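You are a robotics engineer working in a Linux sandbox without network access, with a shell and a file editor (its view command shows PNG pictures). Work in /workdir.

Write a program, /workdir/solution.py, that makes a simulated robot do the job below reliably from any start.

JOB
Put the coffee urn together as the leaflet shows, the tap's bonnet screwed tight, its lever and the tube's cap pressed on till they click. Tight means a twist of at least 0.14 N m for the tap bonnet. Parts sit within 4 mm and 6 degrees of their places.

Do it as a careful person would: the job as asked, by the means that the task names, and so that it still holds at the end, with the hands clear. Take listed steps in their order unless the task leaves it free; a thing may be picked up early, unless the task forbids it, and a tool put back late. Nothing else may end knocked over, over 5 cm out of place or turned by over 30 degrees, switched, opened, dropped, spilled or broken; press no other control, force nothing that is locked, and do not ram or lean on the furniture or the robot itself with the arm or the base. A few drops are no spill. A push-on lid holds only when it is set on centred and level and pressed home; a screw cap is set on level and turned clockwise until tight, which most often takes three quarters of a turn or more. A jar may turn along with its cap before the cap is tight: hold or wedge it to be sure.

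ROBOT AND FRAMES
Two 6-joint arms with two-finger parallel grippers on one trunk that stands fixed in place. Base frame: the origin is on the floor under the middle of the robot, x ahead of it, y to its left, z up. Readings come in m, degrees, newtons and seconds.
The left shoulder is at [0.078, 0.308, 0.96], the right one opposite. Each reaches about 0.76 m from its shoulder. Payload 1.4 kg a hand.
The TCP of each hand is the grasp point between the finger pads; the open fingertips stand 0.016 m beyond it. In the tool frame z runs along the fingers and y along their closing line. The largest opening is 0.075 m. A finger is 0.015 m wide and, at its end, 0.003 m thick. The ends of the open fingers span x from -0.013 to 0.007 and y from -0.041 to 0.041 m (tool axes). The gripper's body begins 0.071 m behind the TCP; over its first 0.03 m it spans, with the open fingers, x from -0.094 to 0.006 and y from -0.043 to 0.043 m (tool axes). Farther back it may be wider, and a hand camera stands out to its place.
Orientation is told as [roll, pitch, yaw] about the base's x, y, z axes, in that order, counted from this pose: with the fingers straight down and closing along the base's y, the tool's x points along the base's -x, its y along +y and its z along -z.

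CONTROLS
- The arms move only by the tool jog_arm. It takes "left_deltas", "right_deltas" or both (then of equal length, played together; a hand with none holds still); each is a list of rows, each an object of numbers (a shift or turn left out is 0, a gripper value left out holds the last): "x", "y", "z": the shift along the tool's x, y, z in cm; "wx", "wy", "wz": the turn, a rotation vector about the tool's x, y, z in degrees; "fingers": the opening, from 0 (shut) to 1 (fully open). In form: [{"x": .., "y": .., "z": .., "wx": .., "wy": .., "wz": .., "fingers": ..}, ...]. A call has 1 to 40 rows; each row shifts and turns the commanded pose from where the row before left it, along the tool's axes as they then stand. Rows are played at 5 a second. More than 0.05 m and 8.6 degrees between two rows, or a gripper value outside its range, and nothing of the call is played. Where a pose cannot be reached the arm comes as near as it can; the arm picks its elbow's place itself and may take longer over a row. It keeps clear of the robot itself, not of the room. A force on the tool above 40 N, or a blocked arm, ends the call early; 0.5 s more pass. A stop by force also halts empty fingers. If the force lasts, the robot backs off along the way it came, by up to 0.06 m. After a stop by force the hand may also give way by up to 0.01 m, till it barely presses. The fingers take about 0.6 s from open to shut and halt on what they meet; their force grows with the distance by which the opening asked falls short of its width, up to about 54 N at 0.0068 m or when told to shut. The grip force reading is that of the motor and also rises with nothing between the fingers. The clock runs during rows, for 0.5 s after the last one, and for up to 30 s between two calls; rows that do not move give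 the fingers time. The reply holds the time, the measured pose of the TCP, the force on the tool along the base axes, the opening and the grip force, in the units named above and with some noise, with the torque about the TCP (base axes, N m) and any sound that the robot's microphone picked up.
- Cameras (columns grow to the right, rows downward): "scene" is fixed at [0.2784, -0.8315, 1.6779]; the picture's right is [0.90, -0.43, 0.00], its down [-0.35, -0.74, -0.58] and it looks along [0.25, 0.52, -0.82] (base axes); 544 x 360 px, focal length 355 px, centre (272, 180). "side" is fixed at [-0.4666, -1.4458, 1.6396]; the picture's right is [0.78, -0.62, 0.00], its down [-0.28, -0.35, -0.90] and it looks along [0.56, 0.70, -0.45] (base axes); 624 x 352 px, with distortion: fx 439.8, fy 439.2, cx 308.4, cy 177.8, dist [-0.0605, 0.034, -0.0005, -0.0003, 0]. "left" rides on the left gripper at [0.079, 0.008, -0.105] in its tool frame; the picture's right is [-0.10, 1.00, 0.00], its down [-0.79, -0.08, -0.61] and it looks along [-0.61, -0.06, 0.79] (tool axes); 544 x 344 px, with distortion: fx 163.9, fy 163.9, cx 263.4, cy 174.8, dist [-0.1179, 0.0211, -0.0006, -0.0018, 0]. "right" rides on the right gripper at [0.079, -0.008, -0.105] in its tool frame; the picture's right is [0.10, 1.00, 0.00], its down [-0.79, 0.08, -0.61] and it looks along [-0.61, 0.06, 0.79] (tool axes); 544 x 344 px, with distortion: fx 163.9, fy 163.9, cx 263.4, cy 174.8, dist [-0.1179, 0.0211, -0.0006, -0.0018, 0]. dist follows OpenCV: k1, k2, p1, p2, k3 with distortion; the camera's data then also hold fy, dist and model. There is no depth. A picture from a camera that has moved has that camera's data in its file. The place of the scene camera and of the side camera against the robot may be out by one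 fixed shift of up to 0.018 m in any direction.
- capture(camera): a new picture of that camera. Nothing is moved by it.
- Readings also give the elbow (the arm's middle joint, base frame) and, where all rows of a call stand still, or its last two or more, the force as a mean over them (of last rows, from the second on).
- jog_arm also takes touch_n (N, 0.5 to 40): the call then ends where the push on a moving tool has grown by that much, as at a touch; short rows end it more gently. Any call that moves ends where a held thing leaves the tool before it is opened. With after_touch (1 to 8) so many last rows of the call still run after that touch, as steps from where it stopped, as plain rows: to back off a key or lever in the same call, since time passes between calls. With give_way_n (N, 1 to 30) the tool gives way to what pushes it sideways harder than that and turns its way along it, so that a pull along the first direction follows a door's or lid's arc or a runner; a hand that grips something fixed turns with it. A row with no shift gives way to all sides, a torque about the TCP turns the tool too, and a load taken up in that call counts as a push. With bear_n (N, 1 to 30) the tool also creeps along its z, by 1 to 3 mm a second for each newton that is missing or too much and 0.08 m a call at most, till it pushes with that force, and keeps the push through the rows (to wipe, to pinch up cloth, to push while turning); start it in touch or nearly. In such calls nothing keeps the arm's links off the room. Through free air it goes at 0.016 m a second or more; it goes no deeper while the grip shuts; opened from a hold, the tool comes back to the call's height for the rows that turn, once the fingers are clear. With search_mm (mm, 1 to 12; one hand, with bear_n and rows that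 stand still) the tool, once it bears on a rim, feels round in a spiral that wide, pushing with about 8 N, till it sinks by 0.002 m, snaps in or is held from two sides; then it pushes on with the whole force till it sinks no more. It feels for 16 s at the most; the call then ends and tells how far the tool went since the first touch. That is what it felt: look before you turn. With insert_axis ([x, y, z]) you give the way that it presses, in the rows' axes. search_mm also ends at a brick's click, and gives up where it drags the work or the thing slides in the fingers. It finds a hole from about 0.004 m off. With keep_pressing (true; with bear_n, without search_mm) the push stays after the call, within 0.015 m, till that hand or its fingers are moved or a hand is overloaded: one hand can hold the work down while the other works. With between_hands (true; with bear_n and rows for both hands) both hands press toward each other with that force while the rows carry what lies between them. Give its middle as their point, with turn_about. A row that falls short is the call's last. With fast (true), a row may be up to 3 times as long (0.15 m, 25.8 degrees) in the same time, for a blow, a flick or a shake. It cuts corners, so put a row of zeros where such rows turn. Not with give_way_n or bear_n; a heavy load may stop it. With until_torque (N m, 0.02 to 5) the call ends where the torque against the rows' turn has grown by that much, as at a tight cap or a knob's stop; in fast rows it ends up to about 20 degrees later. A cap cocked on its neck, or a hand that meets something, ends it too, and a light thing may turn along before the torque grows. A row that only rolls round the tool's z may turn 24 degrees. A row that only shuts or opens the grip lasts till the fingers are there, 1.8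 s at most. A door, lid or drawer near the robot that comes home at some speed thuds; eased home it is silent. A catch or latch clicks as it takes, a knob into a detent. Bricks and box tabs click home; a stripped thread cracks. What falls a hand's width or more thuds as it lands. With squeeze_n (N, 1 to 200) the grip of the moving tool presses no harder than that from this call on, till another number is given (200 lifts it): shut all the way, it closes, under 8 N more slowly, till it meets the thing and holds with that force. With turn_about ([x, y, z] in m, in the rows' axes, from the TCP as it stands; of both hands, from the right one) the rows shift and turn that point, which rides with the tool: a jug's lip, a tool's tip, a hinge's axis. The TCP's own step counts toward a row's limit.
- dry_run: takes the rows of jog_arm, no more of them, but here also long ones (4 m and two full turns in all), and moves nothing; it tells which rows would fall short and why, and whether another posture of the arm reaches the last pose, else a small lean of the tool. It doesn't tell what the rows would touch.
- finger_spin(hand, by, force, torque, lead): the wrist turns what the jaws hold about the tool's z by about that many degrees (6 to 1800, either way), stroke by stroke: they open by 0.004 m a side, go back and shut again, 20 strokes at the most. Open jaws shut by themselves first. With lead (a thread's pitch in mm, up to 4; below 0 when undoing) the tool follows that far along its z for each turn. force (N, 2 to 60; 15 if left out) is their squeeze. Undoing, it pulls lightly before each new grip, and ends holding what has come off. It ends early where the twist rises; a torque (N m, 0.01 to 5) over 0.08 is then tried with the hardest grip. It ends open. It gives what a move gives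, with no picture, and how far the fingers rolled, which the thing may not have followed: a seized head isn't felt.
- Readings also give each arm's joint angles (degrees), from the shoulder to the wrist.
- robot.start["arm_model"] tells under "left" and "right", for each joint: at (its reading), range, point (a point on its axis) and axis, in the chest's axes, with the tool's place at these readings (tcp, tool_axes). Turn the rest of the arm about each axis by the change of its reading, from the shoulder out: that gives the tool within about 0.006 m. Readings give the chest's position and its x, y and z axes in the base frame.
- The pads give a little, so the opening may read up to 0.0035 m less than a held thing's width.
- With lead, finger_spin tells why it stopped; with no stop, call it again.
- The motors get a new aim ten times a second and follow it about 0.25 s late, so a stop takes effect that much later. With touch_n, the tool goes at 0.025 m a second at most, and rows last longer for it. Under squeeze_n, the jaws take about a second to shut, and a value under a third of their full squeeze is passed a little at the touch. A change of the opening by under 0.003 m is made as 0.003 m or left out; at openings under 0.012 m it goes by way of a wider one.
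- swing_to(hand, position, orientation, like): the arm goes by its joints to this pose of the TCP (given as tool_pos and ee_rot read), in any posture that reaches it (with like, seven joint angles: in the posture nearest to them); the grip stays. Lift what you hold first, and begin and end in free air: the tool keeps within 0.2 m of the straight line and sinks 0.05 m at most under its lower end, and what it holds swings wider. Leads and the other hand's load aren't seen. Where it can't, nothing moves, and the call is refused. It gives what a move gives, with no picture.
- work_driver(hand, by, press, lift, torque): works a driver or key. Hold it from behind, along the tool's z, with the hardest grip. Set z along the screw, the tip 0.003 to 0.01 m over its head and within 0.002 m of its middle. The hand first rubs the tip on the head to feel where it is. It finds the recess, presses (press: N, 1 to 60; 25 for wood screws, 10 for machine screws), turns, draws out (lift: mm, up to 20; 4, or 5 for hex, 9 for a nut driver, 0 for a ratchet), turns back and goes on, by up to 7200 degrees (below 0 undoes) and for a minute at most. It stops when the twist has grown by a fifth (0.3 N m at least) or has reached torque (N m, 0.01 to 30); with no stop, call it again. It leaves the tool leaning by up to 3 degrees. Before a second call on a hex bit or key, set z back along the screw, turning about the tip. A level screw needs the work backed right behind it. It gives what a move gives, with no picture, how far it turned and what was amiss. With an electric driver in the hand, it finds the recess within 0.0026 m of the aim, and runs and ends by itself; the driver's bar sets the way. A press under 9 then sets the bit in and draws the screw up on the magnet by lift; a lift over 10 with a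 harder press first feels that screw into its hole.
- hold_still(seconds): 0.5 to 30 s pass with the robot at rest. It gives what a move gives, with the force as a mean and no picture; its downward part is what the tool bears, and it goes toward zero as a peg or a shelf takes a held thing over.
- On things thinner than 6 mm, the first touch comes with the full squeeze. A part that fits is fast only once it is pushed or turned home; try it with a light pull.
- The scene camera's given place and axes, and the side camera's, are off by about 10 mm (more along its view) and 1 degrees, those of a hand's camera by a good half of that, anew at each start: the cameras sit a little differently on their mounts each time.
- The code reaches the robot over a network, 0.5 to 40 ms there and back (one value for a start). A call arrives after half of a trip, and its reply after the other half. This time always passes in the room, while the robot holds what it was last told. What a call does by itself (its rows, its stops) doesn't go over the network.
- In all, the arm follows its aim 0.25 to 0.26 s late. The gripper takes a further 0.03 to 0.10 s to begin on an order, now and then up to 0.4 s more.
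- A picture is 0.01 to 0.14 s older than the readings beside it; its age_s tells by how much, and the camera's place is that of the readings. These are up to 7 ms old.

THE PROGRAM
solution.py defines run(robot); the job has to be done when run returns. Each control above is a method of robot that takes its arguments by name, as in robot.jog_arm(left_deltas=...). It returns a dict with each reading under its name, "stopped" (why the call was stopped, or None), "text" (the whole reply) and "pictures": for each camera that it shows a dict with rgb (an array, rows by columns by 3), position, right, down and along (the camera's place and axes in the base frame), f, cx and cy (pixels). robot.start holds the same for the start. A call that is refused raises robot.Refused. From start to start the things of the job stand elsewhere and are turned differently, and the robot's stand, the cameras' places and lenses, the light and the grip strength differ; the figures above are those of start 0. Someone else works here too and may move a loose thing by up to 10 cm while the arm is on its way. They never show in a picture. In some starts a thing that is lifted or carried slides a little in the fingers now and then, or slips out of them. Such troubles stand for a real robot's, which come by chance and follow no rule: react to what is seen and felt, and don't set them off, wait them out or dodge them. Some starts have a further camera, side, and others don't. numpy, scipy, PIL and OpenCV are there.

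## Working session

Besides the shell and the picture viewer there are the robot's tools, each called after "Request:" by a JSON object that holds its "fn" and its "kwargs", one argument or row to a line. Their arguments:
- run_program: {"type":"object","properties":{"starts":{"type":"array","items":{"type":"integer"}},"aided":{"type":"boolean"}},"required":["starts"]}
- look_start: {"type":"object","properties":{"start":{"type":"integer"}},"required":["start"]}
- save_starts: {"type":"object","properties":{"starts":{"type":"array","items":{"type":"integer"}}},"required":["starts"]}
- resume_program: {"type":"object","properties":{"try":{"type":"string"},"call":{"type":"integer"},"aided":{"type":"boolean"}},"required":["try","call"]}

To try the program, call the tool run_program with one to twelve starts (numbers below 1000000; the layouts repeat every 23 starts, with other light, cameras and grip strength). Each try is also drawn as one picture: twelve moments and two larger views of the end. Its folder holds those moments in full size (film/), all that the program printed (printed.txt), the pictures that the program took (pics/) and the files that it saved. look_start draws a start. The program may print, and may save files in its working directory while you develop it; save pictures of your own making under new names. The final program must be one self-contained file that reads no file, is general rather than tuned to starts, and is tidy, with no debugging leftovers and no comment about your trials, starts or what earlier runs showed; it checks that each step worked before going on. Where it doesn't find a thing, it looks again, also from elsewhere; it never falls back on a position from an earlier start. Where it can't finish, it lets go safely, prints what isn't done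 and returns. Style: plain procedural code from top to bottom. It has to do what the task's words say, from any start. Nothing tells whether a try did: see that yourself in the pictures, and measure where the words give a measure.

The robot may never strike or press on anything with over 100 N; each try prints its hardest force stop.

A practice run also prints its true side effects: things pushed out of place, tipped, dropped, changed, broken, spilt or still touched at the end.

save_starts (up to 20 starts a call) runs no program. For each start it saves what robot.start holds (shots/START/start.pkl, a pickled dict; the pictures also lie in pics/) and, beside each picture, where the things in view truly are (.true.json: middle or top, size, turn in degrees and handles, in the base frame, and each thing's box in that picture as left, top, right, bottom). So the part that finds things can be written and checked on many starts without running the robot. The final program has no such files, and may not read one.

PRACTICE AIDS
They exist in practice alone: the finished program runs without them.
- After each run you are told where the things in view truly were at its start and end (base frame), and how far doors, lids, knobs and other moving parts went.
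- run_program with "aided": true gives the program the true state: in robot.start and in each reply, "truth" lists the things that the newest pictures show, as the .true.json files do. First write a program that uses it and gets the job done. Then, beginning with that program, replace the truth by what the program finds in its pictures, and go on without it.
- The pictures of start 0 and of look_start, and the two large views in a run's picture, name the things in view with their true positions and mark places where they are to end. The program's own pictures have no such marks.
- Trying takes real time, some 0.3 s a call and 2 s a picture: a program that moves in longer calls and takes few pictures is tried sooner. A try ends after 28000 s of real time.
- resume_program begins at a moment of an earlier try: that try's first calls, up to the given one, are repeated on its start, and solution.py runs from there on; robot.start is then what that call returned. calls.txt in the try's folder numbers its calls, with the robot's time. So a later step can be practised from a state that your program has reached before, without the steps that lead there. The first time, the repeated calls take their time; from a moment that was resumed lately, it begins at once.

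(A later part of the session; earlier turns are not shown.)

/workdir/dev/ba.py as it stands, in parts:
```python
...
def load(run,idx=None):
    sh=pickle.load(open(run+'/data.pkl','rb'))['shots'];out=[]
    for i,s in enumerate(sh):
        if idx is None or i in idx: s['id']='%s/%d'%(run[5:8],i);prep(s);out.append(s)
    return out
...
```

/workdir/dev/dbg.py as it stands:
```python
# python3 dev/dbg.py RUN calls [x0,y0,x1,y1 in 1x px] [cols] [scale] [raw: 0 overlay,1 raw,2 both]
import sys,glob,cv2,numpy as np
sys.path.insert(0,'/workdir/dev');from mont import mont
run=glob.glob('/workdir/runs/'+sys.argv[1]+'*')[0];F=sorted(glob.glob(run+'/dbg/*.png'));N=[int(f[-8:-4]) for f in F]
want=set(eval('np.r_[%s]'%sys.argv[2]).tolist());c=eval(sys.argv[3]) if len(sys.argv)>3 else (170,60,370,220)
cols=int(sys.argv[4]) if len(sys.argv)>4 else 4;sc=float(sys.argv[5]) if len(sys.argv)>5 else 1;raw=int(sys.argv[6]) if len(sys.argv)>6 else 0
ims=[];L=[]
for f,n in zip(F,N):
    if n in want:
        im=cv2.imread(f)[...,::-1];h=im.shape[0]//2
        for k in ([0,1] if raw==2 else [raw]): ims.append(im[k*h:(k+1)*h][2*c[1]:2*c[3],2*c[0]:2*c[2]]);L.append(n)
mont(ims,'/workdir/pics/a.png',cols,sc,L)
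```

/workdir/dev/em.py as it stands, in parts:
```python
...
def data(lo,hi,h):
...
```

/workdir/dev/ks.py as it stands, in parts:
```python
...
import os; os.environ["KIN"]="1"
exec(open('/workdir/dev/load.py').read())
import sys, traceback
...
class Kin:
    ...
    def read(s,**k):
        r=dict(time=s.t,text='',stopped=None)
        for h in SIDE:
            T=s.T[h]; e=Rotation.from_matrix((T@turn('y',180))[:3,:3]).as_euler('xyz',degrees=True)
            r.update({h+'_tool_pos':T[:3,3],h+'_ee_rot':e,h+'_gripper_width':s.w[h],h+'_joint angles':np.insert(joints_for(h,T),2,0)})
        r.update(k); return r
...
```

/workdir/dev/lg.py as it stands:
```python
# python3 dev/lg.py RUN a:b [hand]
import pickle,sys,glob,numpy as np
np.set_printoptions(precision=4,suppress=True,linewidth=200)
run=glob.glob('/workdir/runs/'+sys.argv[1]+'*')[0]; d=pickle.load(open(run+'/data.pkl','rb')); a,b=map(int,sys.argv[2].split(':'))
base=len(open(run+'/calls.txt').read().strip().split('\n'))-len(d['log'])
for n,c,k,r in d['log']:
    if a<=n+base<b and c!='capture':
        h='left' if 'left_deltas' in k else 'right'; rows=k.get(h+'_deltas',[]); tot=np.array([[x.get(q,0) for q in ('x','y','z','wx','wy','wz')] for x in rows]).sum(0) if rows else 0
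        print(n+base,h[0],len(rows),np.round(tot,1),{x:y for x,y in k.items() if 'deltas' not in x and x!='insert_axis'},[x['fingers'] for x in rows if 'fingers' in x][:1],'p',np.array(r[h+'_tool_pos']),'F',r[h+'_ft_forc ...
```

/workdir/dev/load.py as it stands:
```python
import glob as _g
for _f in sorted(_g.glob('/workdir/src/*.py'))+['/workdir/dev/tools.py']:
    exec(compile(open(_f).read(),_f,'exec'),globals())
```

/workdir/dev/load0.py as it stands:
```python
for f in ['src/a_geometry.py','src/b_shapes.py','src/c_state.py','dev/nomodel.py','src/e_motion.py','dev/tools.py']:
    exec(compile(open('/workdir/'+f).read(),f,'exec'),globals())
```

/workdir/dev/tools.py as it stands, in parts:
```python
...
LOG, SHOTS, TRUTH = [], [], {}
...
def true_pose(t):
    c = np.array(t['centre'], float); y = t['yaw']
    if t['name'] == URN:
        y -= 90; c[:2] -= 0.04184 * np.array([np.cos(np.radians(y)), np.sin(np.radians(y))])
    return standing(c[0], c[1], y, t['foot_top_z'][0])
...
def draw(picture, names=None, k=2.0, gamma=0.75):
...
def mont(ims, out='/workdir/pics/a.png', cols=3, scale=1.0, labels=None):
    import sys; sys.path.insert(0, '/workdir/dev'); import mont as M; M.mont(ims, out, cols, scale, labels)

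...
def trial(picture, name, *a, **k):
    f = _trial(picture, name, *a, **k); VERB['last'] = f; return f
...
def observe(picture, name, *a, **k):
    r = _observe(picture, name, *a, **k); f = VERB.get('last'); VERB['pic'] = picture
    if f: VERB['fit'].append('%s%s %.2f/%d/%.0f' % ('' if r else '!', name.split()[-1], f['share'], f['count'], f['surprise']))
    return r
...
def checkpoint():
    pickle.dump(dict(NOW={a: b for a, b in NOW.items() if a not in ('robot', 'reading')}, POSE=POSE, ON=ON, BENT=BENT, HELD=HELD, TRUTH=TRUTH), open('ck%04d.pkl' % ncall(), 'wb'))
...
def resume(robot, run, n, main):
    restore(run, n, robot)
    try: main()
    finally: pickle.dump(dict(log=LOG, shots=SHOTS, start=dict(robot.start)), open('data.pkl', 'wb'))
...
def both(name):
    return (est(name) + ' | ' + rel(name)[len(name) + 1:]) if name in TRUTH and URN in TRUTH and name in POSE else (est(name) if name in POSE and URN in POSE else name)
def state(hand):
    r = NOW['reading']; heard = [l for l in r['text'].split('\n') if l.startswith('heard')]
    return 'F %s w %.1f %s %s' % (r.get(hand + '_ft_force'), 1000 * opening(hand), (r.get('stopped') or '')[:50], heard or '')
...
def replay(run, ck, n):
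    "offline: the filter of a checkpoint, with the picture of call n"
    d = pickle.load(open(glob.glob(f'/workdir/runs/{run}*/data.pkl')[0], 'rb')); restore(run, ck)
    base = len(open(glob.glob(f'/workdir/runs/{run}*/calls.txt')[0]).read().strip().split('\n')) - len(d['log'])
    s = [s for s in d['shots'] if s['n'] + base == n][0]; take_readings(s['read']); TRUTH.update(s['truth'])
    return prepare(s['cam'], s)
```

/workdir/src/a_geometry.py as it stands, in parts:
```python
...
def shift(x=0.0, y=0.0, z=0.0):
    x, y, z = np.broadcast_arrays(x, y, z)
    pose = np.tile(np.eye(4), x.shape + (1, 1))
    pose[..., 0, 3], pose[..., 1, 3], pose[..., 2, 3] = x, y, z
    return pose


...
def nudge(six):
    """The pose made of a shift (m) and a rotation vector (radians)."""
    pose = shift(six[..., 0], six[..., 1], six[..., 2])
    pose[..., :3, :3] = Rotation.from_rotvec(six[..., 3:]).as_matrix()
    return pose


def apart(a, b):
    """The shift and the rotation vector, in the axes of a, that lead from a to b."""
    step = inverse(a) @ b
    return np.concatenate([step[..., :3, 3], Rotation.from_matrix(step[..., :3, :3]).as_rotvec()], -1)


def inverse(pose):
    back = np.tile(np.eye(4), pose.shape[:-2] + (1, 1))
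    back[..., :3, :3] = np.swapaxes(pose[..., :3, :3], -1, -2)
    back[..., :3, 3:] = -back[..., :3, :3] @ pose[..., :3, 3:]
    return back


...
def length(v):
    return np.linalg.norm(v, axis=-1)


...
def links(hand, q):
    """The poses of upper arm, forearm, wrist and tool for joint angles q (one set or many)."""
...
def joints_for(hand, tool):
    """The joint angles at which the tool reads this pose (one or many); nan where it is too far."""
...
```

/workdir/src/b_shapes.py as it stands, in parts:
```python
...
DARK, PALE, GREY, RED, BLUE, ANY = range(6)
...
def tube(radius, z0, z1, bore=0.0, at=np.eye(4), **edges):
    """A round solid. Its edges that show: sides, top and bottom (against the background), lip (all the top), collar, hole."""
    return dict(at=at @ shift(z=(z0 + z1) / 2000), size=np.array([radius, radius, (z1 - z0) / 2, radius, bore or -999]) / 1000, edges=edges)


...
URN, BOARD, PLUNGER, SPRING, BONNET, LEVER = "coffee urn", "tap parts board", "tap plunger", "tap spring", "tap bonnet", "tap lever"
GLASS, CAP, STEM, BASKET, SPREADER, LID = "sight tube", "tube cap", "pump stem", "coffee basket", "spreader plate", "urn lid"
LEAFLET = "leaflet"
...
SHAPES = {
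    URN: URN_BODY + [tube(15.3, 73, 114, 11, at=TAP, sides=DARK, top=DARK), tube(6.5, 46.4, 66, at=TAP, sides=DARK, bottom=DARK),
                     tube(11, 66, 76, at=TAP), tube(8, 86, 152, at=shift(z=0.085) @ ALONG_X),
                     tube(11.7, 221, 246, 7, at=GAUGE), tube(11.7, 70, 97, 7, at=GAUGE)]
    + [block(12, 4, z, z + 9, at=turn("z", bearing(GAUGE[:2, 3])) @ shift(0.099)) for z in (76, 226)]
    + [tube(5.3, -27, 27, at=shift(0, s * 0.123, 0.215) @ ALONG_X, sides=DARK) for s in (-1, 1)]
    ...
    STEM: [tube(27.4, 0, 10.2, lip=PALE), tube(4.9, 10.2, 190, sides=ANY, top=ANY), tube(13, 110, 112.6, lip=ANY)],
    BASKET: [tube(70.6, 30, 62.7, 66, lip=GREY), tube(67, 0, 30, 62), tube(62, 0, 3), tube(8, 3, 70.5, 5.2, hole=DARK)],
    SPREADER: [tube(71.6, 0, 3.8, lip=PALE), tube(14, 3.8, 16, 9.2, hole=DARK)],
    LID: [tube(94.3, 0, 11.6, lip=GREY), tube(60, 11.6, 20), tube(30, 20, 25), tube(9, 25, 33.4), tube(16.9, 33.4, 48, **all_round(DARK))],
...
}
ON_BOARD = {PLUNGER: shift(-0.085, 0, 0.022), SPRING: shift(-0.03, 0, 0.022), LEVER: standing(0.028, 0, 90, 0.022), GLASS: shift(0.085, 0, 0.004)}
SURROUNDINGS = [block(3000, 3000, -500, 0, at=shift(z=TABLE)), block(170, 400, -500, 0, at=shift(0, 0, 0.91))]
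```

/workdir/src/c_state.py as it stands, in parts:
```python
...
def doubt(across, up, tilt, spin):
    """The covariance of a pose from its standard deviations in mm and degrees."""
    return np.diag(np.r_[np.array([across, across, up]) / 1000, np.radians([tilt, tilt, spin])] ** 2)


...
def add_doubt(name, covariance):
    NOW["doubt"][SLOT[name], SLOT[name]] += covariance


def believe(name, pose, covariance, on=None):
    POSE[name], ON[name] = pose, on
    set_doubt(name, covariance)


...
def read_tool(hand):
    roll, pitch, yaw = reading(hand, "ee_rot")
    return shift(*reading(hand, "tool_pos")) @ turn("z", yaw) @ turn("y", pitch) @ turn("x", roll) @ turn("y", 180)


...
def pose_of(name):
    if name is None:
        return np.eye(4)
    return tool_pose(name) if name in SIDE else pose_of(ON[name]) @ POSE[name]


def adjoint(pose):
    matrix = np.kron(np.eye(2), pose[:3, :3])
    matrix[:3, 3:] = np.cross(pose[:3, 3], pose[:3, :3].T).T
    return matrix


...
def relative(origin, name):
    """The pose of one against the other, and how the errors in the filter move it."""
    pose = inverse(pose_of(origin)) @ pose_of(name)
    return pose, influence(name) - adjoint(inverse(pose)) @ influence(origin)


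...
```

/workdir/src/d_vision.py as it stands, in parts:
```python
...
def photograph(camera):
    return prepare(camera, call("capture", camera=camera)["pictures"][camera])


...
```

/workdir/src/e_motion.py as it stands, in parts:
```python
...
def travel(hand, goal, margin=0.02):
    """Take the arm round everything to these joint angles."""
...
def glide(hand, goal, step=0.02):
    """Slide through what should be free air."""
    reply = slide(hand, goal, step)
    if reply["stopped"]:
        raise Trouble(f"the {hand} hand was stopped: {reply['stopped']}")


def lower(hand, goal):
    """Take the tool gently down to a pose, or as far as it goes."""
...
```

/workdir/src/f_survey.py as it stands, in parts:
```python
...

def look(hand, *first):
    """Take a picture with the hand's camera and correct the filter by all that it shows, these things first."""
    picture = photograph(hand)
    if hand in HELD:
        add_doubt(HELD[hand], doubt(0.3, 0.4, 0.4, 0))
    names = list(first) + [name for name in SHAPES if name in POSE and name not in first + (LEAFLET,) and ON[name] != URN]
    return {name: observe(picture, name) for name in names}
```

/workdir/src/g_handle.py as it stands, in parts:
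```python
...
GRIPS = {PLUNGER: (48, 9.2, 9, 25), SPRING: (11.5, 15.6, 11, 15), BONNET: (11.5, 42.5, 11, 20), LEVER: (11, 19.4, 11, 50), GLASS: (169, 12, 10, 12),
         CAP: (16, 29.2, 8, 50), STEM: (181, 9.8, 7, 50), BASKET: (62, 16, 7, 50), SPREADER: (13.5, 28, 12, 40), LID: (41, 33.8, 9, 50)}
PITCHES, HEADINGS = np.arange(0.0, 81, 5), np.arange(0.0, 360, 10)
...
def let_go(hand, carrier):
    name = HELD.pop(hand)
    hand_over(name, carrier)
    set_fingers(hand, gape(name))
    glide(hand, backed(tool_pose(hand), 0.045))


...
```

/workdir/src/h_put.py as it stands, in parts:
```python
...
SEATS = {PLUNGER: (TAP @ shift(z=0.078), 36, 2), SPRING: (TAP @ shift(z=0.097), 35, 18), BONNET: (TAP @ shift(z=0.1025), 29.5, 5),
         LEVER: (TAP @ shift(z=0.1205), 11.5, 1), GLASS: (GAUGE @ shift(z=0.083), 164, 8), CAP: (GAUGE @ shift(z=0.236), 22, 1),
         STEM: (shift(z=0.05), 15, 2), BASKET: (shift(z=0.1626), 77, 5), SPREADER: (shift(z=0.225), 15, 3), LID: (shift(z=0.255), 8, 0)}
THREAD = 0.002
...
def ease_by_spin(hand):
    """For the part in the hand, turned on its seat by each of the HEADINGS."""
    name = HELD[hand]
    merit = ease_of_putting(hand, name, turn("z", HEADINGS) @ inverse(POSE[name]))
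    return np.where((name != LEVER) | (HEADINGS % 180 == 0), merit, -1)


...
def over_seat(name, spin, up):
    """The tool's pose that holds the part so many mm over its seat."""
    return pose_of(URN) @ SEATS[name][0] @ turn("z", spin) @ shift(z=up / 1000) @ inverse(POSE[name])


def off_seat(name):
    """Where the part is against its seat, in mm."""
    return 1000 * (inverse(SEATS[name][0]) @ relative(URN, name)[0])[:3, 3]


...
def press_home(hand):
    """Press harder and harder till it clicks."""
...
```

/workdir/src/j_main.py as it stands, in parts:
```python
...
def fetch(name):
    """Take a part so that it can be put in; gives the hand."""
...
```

View /workdir/pics/a.png

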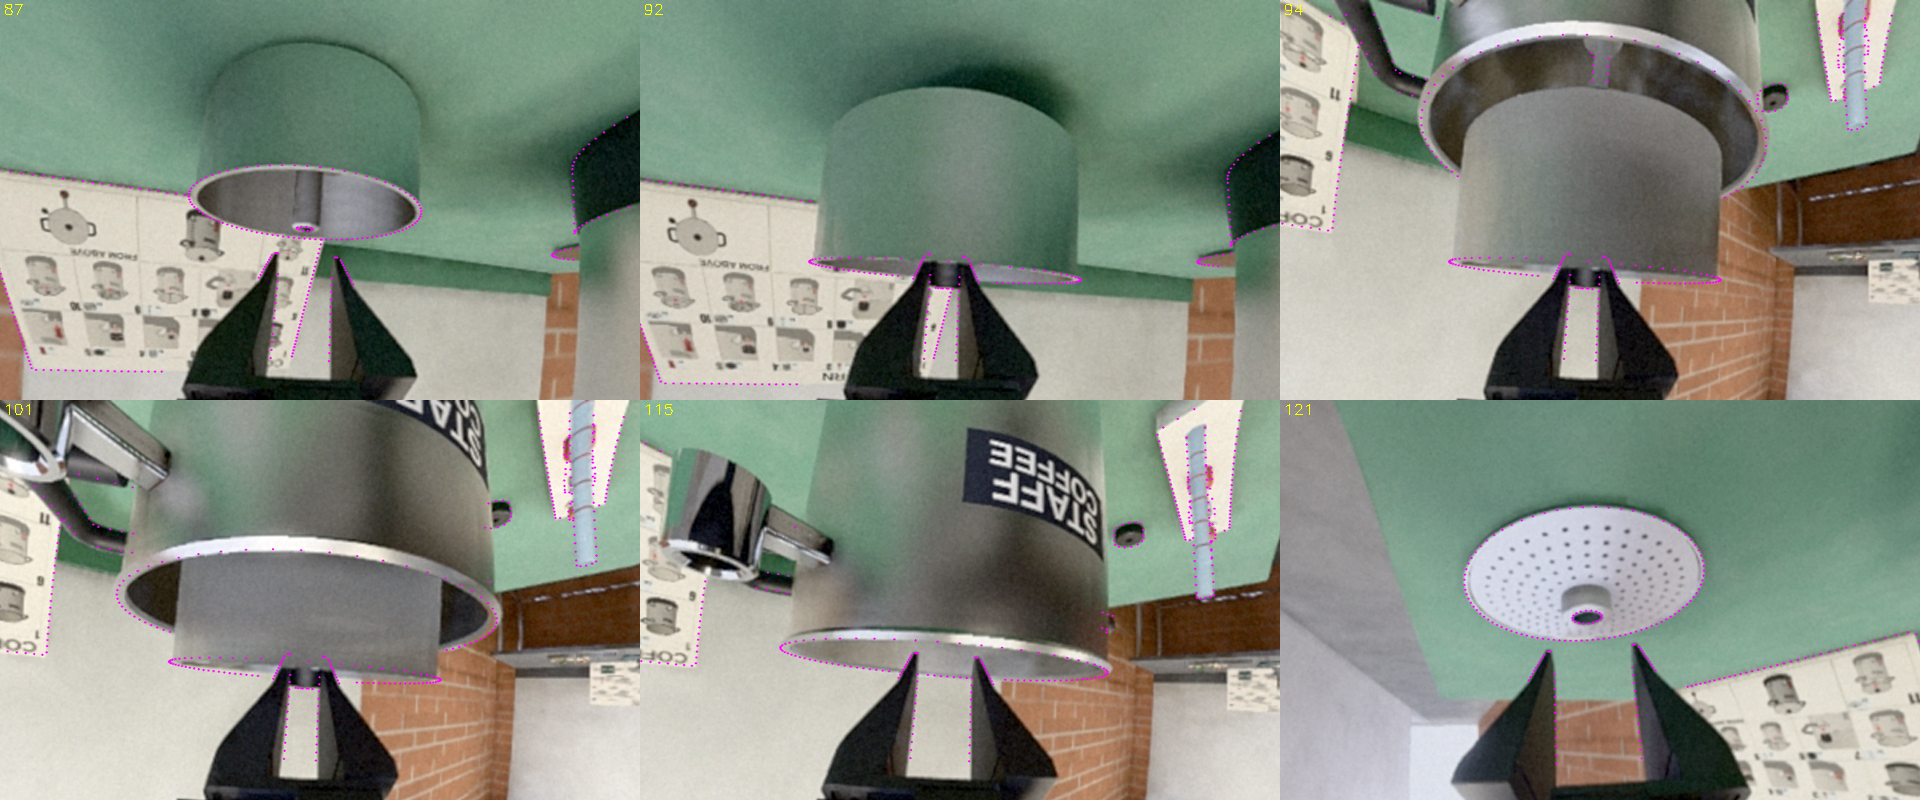

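```bash
cd /workdir; cat > dev/t6.py <<'E'
exec(open('/workdir/dev/load.py').read())
ims=[]
B0=SHAPES[BASKET]
for ck,n in ((92,92),(92,94),(92,87)):
    SHAPES[BASKET]=B0; p=replay('025',ck,n)
    if n==87: HELD.clear(); believe(BASKET,true_pose(TRUTH[BASKET]),doubt(4,2,.1,0)); observe(p,BASKET); 
    SHAPES[BASKET]=[tube(68,0,60,sides=ANY,bottom=ANY)]
    ims.append(draw(p,[BASKET],3)[:700,400:1200])
    if n!=87:
        for r in (66,67,68,69,70):
            P0,D0=dict(POSE),NOW['doubt'].copy()
            add_doubt(BASKET,doubt(.5,.5,2,0)); f=trial(p,BASKET,[tube(r,0,60,sides=ANY,bottom=ANY)]); print(n,r,'%.2f %d %.1f'%(f['share'],f['count'],f['surprise']),apart(relative(p['camera'],BASKET)[0],f['pose'])*[1000,1000,1000,57,57,57]); NOW['doubt']=D0
mont(ims,cols=3,scale=.8)
E
python3 dev/t6.py
```

```text
92 66 1.00 15 0.2 [-0.2186 -0.0468 -0.0311 -0.155   0.7474 -0.0049]
92 67 0.89 27 0.7 [-0.3368 -0.0477 -0.0075 -0.3552  1.5614 -0.0073]
92 68 0.60 81 4.8 [-0.837   0.0479  1.0572 -0.5506  1.8916 -0.0183]
92 69 0.72 81 5.0 [-0.1381 -0.1813  1.1634 -0.3101  2.0477 -0.0061]
92 70 0.72 81 4.3 [ 1.069  -0.0066  0.7526 -0.4362  2.089   0.0214]
94 66 0.93 15 0.6 [-0.5578 -0.1235 -0.104  -0.2474  0.917  -0.0116]
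94 67 0.89 27 7.0 [-2.0556 -0.5041 -0.2458 -0.5995  3.0282 -0.0442]
94 68 0.69 81 12.9 [-2.6036 -0.3686  1.116  -0.8398  3.1474 -0.0601]
94 69 0.81 81 7.2 [-1.4071 -0.3127  0.9871 -0.8413  3.0331 -0.0313]
94 70 0.85 81 3.7 [-0.0537 -0.0325  0.698  -0.6553  2.8867 -0.0019]
```

View /workdir/pics/a.png

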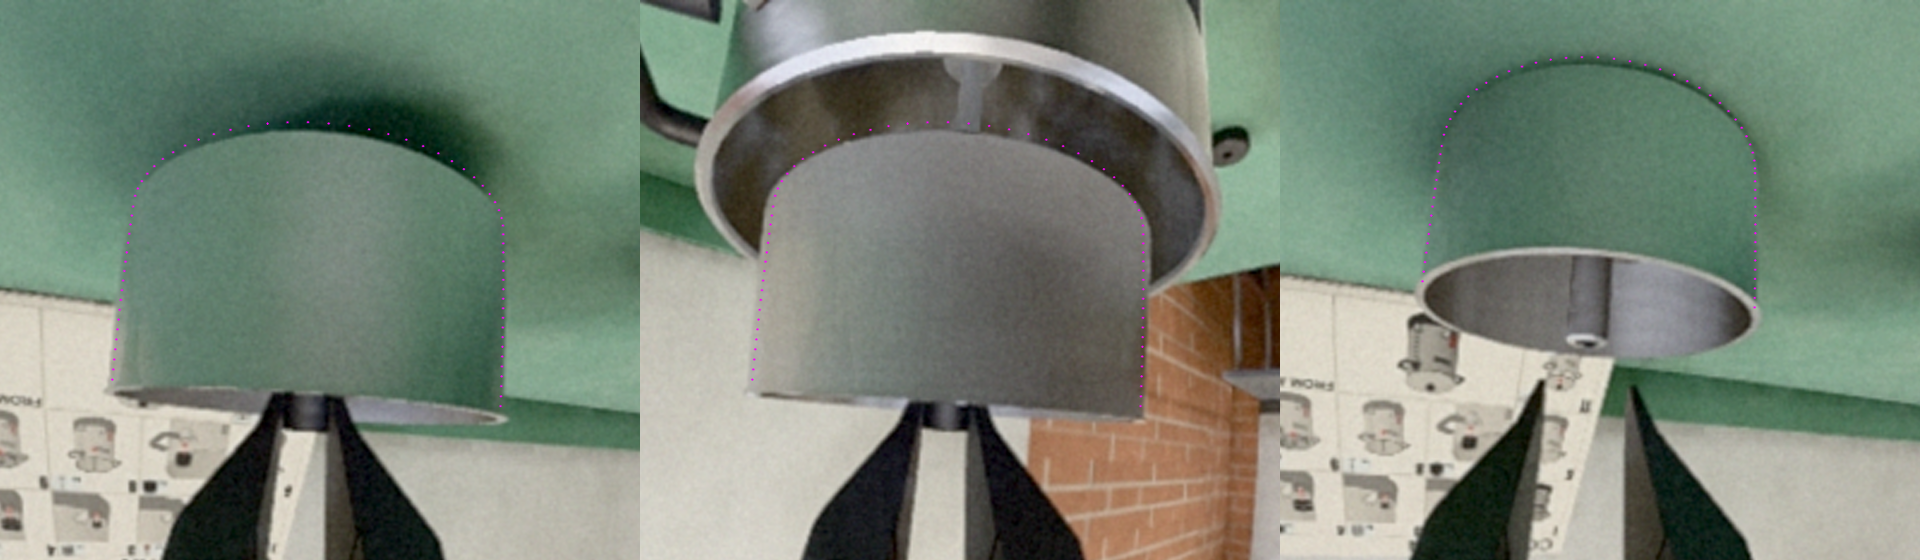

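```bash
cd /workdir; python3 - <<'E'
p='src/b_shapes.py'; s=open(p).read()
s=s.replace("BASKET: [tube(70.6, 30, 62.7, 66, lip=GREY), tube(67, 0, 30, 62), tube(62, 0, 3), tube(8, 3, 70.5, 5.2, hole=DARK)]","BASKET: [tube(70.6, 60, 62.7, 66, lip=GREY), tube(69.3, 2, 60, 66), tube(66, 0, 3), tube(9, 3, 70.5, 5.2, hole=DARK)]")
s=s.replace("tube(14, 3.8, 16, 9.2, hole=DARK)","tube(15.2, 3.8, 16, 9.2, hole=DARK)")
s=s.replace("ON_BOARD = ","SEEN_IN_HAND = {BASKET: [tube(69.7, 1.5, 60, sides=ANY, bottom=ANY)]}\nON_BOARD = ")
open(p,'w').write(s)
p='src/g_handle.py'; s=open(p).read()
s=s.replace("BASKET: (62, 16, 7, 50), SPREADER: (13.5, 28, 12, 40)","BASKET: (62, 18, 7, 50), SPREADER: (13.5, 31.5, 12, 40)")
open(p,'w').write(s)
p='src/h_put.py'; s=open(p).read()
s=s.replace("BASKET: (shift(z=0.1626), 77, 5), SPREADER: (shift(z=0.225), 15, 3)","BASKET: (shift(z=0.162), 80, 5), SPREADER: (shift(z=0.225), 15, 3)")
open(p,'w').write(s)
p='src/f_survey.py'; s=open(p).read()
a=s.index('def look(hand')
s=s[:a]+'''def slipping(name, down, across, degrees):
    """The covariance of a thing that may slide (mm) and swivel between the pads."""
    gravity = np.r_[pose_of(ON[name])[2, :3] * [1, 0, 1], 0, 0, 0] * down / 1000
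    to_thing = adjoint(inverse(POSE[name]) @ shift(z=GRIPS[name][2] / 1000))
    return to_thing @ (np.diag([across / 1000, 0, across / 1000, 0, np.radians(degrees), 0]) ** 2 + np.outer(gravity, gravity)) @ to_thing.T


def observe_held(picture, name):
    """As observe; the thing is taken to have slid in the fingers where that fits the picture much better."""
    solids = SEEN_IN_HAND.get(name)
    add_doubt(name, doubt(0.1, 0.1, 0.1, 0) + slipping(name, 0.2, 0.1, 0.4))
    firm, kept = trial(picture, name, solids), NOW["doubt"].copy()
    add_doubt(name, slipping(name, 3, 1, 5))
    slid = trial(picture, name, solids)
    if not (firm and slid and slid["share"] > max(0.6, firm["share"] + 0.12 - 0.015 * firm["surprise"])):
        NOW["doubt"] = kept
    return observe(picture, name, solids)


def look(hand, *first):
    """Take a picture with the hand's camera and correct the filter by all that it shows, these things first."""
    picture = photograph(hand)
    names = list(first) + [name for name in SHAPES if name in POSE and name not in first + (LEAFLET,) and ON[name] != URN]
    return {name: (observe_held if ON[name] in SIDE else observe)(picture, name) for name in names}
'''
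open(p,'w').write(s)
E
cat > solution.py <<'E'
exec(open('/workdir/dev/load.py').read())
def main():
  believe(BASKET,SEATS[BASKET][0],doubt(1,1,1,0),URN)
  for name,ups in ((SPREADER,(5,-5,-15)),(LID,(0,-10))):
    hand=fetch(name); checkpoint(); mouth=SEATS[name][1]
    h=HEADINGS[ease_by_spin(hand).argmax()]
    travel(hand,aim(hand,over_seat(name,h,mouth+20)))
    for up in (12,7,3): look(hand,name,URN); glide(hand,over_seat(name,h,mouth+up)); print(both(name))
    checkpoint()
    for up in ups:
        lower(hand,over_seat(name,h,up)); look(hand,name,URN); print(both(name),state(hand)[:30])
        if off_seat(name)[2]>up+3: break
    if name==LID: print(press_home(hand),both(name))
    let_go(hand,URN); look(hand,URN,name); print('final',both(name)); checkpoint()
def run(robot): resume(robot,'025',115,main)
E
```

```text
(no output)
```

Request:
{"fn": "resume_program", "kwargs": {
  "try": "025_start18",
  "call": 115,
  "aided": true
}}

```text
start 18: the program ran to its end; ended at 238 s after 60 calls; force stops 0; side effects: none; picture: runs/026_start18/film.png
truly, at the start (base frame, m): coffee urn middle [0.599, 0.055, 0.87], turned -97.0 degrees; tap plunger middle [0.401, 0.397, 0.789], turned -92.0 degrees; tap spring middle [0.399, 0.342, 0.77], turned -92.0 degrees; sight tube middle [0.394, 0.227, 0.831], turned -92.0 degrees; pump stem middle [0.605, -0.381, 0.835], turned 54.0 degrees; coffee basket middle [0.625, -0.209, 0.775], turned 30.0 degrees; spreader plate middle [0.429, -0.224, 0.748], turned 177.0 degrees; urn lid middle [0.709, 0.364, 0.764], turned 26.0 degrees; tap bonnet middle [0.496, 0.377, 0.749], turned -167.0 degrees; tap lever middle [0.396, 0.284, 0.788], turned -92.0 degrees; tube cap middle [0.391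, -0.045, 0.752], turned -22.0 degrees; tap parts board middle [0.397, 0.312, 0.756], turned -92.0 degrees
truly, at the end (base frame, m): coffee urn middle [0.464, 0.034, 0.87], turned -76.0 degrees; tap plunger middle [0.401, 0.397, 0.789], turned -92.0 degrees; tap spring middle [0.399, 0.342, 0.77], turned -92.0 degrees; sight tube middle [0.394, 0.227, 0.831], turned -92.0 degrees; coffee basket middle [0.505, 0.044, 0.937], turned 58.0 degrees; spreader plate middle [0.506, 0.044, 0.972], turned -150.0 degrees; urn lid middle [0.507, 0.044, 1.015], turned -11.0 degrees; tap bonnet middle [0.496, 0.377, 0.749], turned -167.0 degrees; tap lever middle [0.396, 0.284, 0.788], turned -92.0 degrees; tube cap middle [0.391, -0.045, 0.752], turned -22.0 degrees; tap parts board middle [0.397, 0.312, 0.756], turned -92.0 degrees
spreader plate est in urn [  0.6  -1.  250.4] tilt 0.4 | true in urn [-0.4  0.2] z [246. 265.] tilt 1 yaw -74
spreader plate est in urn [  0.   -0.1 247.1] tilt 0.1 | true in urn [-1.1  1.4] z [244. 261.] tilt 0 yaw -74
spreader plate est in urn [  0.7   0.3 243.3] tilt 0.2 | true in urn [-1.1  1.4] z [240. 258.] tilt 1 yaw -73
spreader plate est in urn [  0.3  -1.1 229. ] tilt 0.3 | true in urn [-1.3  0.5] z [224. 244.] tilt 1 yaw -73 F [3.4, -1.7, -0.4] w 31.1  
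spreader plate est in urn [ -2.6   4.1 225.6] tilt 1.3 | true in urn [-4.5  4.3] z [221. 244.] tilt 2 yaw -74 F [-1.3, 0.6, 3.5] w 31.1  
final spreader plate est in urn [ -2.4   3.7 225.4] tilt 0.8 | true in urn [-0.4  0.2] z [224. 240.] tilt 0 yaw -74
urn lid est in urn [  0.4  -1.5 275. ] tilt 0.4 | true in urn [-1.8 -1.5] z [273. 324.] tilt 1 yaw 66
urn lid est in urn [ -0.7   0.4 268.3] tilt 0.1 | true in urn [-3.8 -1. ] z [266. 317.] tilt 1 yaw 66
urn lid est in urn [ -0.1  -0.1 265.8] tilt 0.1 | true in urn [-2.8 -1.2] z [263. 314.] tilt 1 yaw 66
urn lid est in urn [ -0.3   1.1 256.7] tilt 0.4 | true in urn [-2.3  0.7] z [255. 307.] tilt 1 yaw 66 F [-3.2, 0.5, -1.0] w 35.2  
urn lid est in urn [  0.9  -0.3 251.1] tilt 0.1 | true in urn [-0.6 -0.8] z [251. 300.] tilt 0 yaw 65 F [-3.1, 1.6, -2.1] w 35.2 sto
False urn lid est in urn [ -7.6   6.8 242.2] tilt 4.1 | true in urn [-4.   2.2] z [251. 303.] tilt 1 yaw 64
final urn lid est in urn [ -7.6   6.8 242.2] tilt 4.1 | true in urn [-2.3  0.7] z [251. 299.] tilt 0 yaw 65
```

```bash
cd /workdir; cat runs/026*/notes.txt | grep -v lowered | cut -c1-130
```

```text
119 173s look left plate 0.97/105/4 urn 0.90/30/0
121 175s look left plate 0.97/112/2
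126 180s look left plate 0.90/104/1
126 180s TAKEN left pitch 40 spreader plate est in urn [142.1 238.3  31.3] tilt 0.4 | true in urn [139.9 240.4] z [29. 48.] tilt 1
128 187s look left plate 0.81/104/0 !urn 0.52/154/8 lid 0.97/31/1
130 188s look left plate 0.99/104/0 !urn 0.49/171/2 lid 0.91/35/1
132 190s look left plate 1.00/100/0 !urn 0.47/171/5 lid 0.94/35/0
135 192s look left plate 0.96/57/1 !urn 0.43/215/1 lid 0.74/38/0
138 195s look left plate 0.68/28/0 !urn 0.47/200/10 lid 0.71/21/1
140 198s LET GO spreader plate est in urn [ -2.6   4.1 225.6] tilt 1.3 | true in urn [-0.4  0.2] z [224. 240.] tilt 0 yaw -74
141 198s look left !urn 0.50/189/4 plate 0.82/78/4 lid 0.89/35/4
144 203s look left lid 0.95/106/1
146 205s look left lid 0.95/128/1
151 210s look left lid 0.85/109/1
151 210s TAKEN left pitch 45 urn lid est in urn [-270.5 -261.9   28.9] tilt 1.5 | true in urn [-267.5 -260.9] z [21. 76.] tilt 2 y
154 218s look left !lid 0.46/109/0 urn 0.79/28/12
156 219s look left !lid 0.45/109/0 urn 0.59/37/3
158 221s look left !lid 0.44/109/0 !urn 0.53/40/1
163 225s look left !lid 0.43/109/0 !urn 0.52/44/3
167 229s look left !lid 0.47/108/1 !urn 0.41/73/4
172 236s pressed False urn lid est in urn [ -7.6   6.8 242.2] tilt 4.1 | true in urn [-4.   2.2] z [251. 303.] tilt 1 yaw 64 F [-1
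174 238s LET GO urn lid est in urn [ -7.6   6.8 242.2] tilt 4.1 | true in urn [-2.3  0.7] z [251. 299.] tilt 0 yaw 65
175 238s look left !urn 0.32/137/2 !lid 0.30/66/1
```

```bash
cd /workdir; python3 dev/dbg.py 026 "130,141,151,156,167,175" "(40,0,500,260)" 3 0.7 0; python3 dev/lg.py 026 164:175
```

```text
164 l 4 [ 0.9  0.1  0.8 -0.   0.4  0. ] {'touch_n': 6} [] p [0.4987 0.0489 1.0424] F [-1.5, 1.3, -2.8] w 0.0352 44.7 stopped in row 2 (left hand): the force on the tool changed by as much as was asked; the c 
165 l 4 [ 0.5  0.1  0.9  0.  -0.4 -0. ] {'touch_n': 6} [] p [0.5009 0.0479 1.0389] F [-2.5, 2.3, -1.0] w 0.0352 44.3 stopped in row 4 (left hand): the force on the tool changed by as much as was asked; the c 
166 l 3 [ 0.4  0.   0.4 -0.1 -0.2 -0.1] {'touch_n': 6} [] p [0.5006 0.0481 1.0391] F [-3.1, 1.6, -2.1] w 0.0352 43.7 stopped in row 2 (left hand): the force on the tool changed by as much as was asked; the c 
168 l 4 [0 0 0 0 0 0] {'bear_n': 8} [] p [0.5015 0.0475 1.0372] F [-2.6, 0.2, 8.8] w 0.0352 44.0  
169 l 4 [0 0 0 0 0 0] {'bear_n': 13} [] p [0.502  0.0478 1.0366] F [-5.5, 1.0, 10.6] w 0.0352 43.7  
170 l 4 [0 0 0 0 0 0] {'bear_n': 18} [] p [0.5018 0.0469 1.035 ] F [-9.4, 3.5, 15.3] w 0.0352 43.9  
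171 l 4 [0 0 0 0 0 0] {'bear_n': 23} [] p [0.5024 0.0473 1.0319] F [-12.0, 5.2, 19.4] w 0.0352 43.4  
172 l 4 [0 0 0 0 0 0] {'bear_n': 27} [] p [0.507  0.0449 1.0295] F [-12.4, 5.7, 21.2] w 0.0352 43.8  
173 l 1 [0 0 0 0 0 0] {} [0.664] p [0.5171 0.041  1.0265] F [-0.4, 0.5, 6.5] w 0.0501 0.4  
174 l 4 [-2.  0. -4.  0.  0. -0.] {} [] p [0.4893 0.0559 1.0455] F [0.3, -0.8, -1.3] w 0.0501 0.1  
```

View /workdir/pics/a.png

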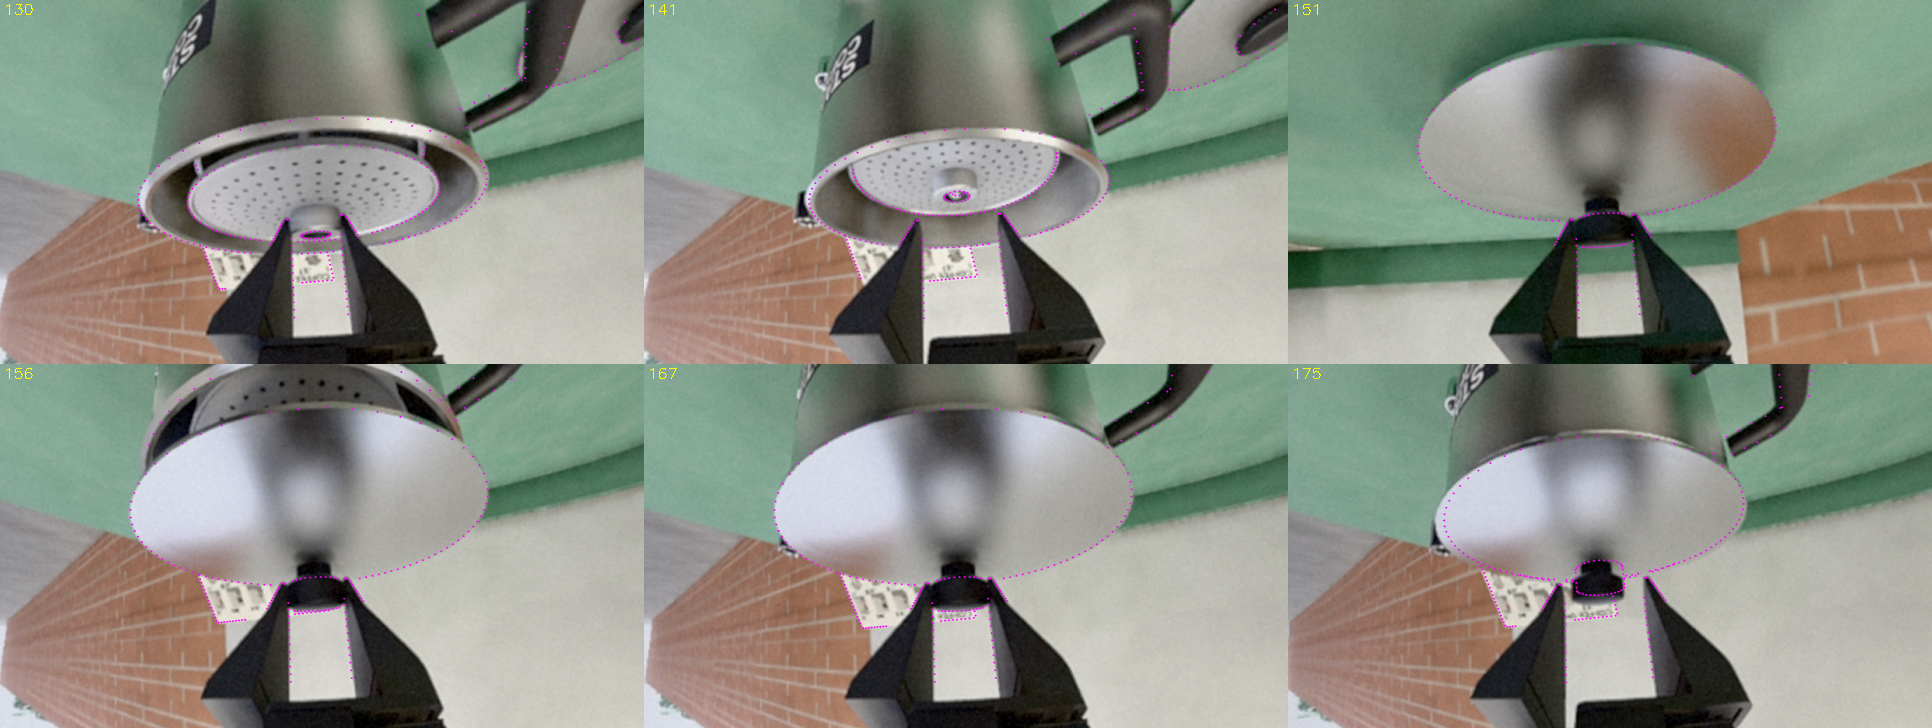

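```bash
cd /workdir; cat > dev/t7.py <<'E'
exec(open('/workdir/dev/load.py').read())
def jac(h,q):
    T=links(h,q)[3]; J=apart(T,links(h,q+0.01*np.eye(6))[3]).T/np.radians(0.01); return np.kron(np.eye(2),T[:3,:3])@J
A=[]
for run in sorted(glob.glob('/workdir/runs/0[12]*')):
    if not os.path.exists(run+'/data.pkl'): continue
    d=pickle.load(open(run+'/data.pkl','rb')); prev=None
    for h in SIDE:
      cmd=None; 
      if d['start']['time']<0.1: NOW['reading']=d['start']; cmd=read_tool(h)
      for n,c,k,r in d['log']:
        if c!='jog_arm' or h+'_deltas' not in k: continue
        NOW['reading']=r
        q=joints_for(h,read_tool(h)); W=np.r_[r[h+'_ft_force'],r[h+'_torque']]; tau=jac(h,q).T@W
        rows=k[h+'_deltas']; D=np.eye(4)
        for x in rows: D=D@nudge(np.r_[[x.get(a,0)/100 for a in 'xyz'],np.radians([x.get(a,0) for a in('wx','wy','wz')])])
        if prev is not None and prev[0]==h and not r['stopped'] and 'bear_n' not in k and 'give_way_n' not in k:
            # change of (command - measured) against change of torque, for short moves
            if length(D[:3,3])<0.012:
                qc=joints_for(h,prev[1]@D); A.append(np.r_[np.radians(qc-q),tau-prev[2]])
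        prev=(h,read_tool(h),tau)
A=np.array(A); A=A[np.isfinite(A).all(1)]; print(len(A))
for j in range(6):
    x,y=A[:,j],A[:,6+j]; m=np.abs(x)>np.percentile(np.abs(x),80); k=(x[m]@y[m])/(x[m]@x[m]); print(j,'K %.1f'%k,'resid %.3f'%np.std(y[m]-k*x[m]),'max %.2f'%np.abs(y).max())
E
python3 dev/t7.py
```

```text
385
0 K -11.7 resid 0.543 max 2.50
1 K -7.3 resid 1.050 max 8.11
2 K -1.5 resid 0.777 max 3.75
3 K -4.9 resid 0.437 max 1.75
4 K -9.0 resid 0.181 max 0.99
5 K -5.3 resid 0.092 max 0.33
```

```bash
cd /workdir; cat > dev/t7.py <<'E'
exec(open('/workdir/dev/load.py').read())
def jac(h,q):
    T=links(h,q)[3]; J=apart(T,links(h,q+0.01*np.eye(6))[3]).T/np.radians(0.01); return np.kron(np.eye(2),T[:3,:3])@J
np.set_printoptions(precision=2)
for run in sorted(glob.glob('/workdir/runs/0*')):
    if not os.path.exists(run+'/data.pkl'): continue
    d=pickle.load(open(run+'/data.pkl','rb')); L=[l for l in d['log'] if l[1]=='jog_arm']
    for a,b in zip(L,L[1:]):
      for h in SIDE:
        rows=b[2].get(h+'_deltas')
        if rows and all(set(x)<= {'fingers'} for x in rows) and 'bear_n' not in b[2] and h+'_ft_force' in a[3] and length(np.subtract(a[3][h+'_ft_force'],b[3][h+'_ft_force']))>7:
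            out=[]
            for r in (a[3],b[3]):
                NOW['reading']=r; q=joints_for(h,read_tool(h)); out.append((q,jac(h,q).T@np.r_[r[h+'_ft_force'],r[h+'_torque']]))
            dq=out[0][0]-out[1][0]; dt=out[0][1]-out[1][1]
            print(run[-11:],h[0],'dq',dq,'dtau',dt,'K',np.where(abs(dq)>0.4,dt/np.radians(dq),0).round())
E
python3 dev/t7.py
```

```text
009_start21 r dq [-0.78 -0.34  0.41  2.52  1.56 -0.15] dtau [-4.7  -1.48 -0.19  0.62  0.16  0.02] K [347.   0. -27.  14.   6.   0.]
014_start18 l dq [-0.16 -0.33  0.61 -0.53 -0.06 -0.14] dtau [-0.49  0.77  2.18  1.54 -0.   -0.07] K [   0.    0.  206. -165.    0.    0.]
014_start18 l dq [-0.23  0.06 -0.35  0.45 -0.16 -0.34] dtau [-0.66  1.11  2.39  1.69  0.27 -0.23] K [  0.   0.   0. 215.   0.   0.]
016_start18 l dq [ 0.02  0.47 -0.2   2.03  1.17  0.18] dtau [0.56 3.6  3.75 1.74 0.06 0.18] K [  0. 443.   0.  49.   3.   0.]
017_start18 l dq [ 0.03 -0.07  0.33 -0.26  0.11  0.47] dtau [ 0.32  0.34 -1.34 -1.54 -0.08  0.23] K [ 0.  0.  0.  0.  0. 28.]
017_start18 l dq [ 0.07  0.35 -0.26  0.34 -0.1   0.06] dtau [ 0.53 -0.7  -2.12 -1.73 -0.18  0.29] K [0. 0. 0. 0. 0. 0.]
017_start18 l dq [-0.    0.21  0.27 -0.2  -0.14 -0.05] dtau [-0.3  -7.49 -3.66  0.44  0.24 -0.09] K [0. 0. 0. 0. 0. 0.]
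019_start18 l dq [-0.11  0.26  0.19 -0.29 -0.17  0.03] dtau [ 0.17 -4.46 -2.04 -0.01  0.24 -0.04] K [0. 0. 0. 0. 0. 0.]
024_start18 r dq [-0.33 -0.05  0.27 -4.6   3.81  0.01] dtau [-2.5  -1.07 -2.11 -1.24  0.99 -0.08] K [ 0.  0.  0. 15. 15.  0.]
024_start18 r dq [-0.29 -0.01  0.01 -0.86  0.71 -0.04] dtau [-2.31 -0.74 -2.02 -0.93  0.81 -0.17] K [ 0.  0.  0. 62. 65.  0.]
026_start18 l dq [-0.01 -0.97 -0.61  3.55 -0.53  0.41] dtau [ 0.62 -8.11 -3.61  0.22 -0.06  0.13] K [  0. 477. 342.   3.   7.  18.]
```

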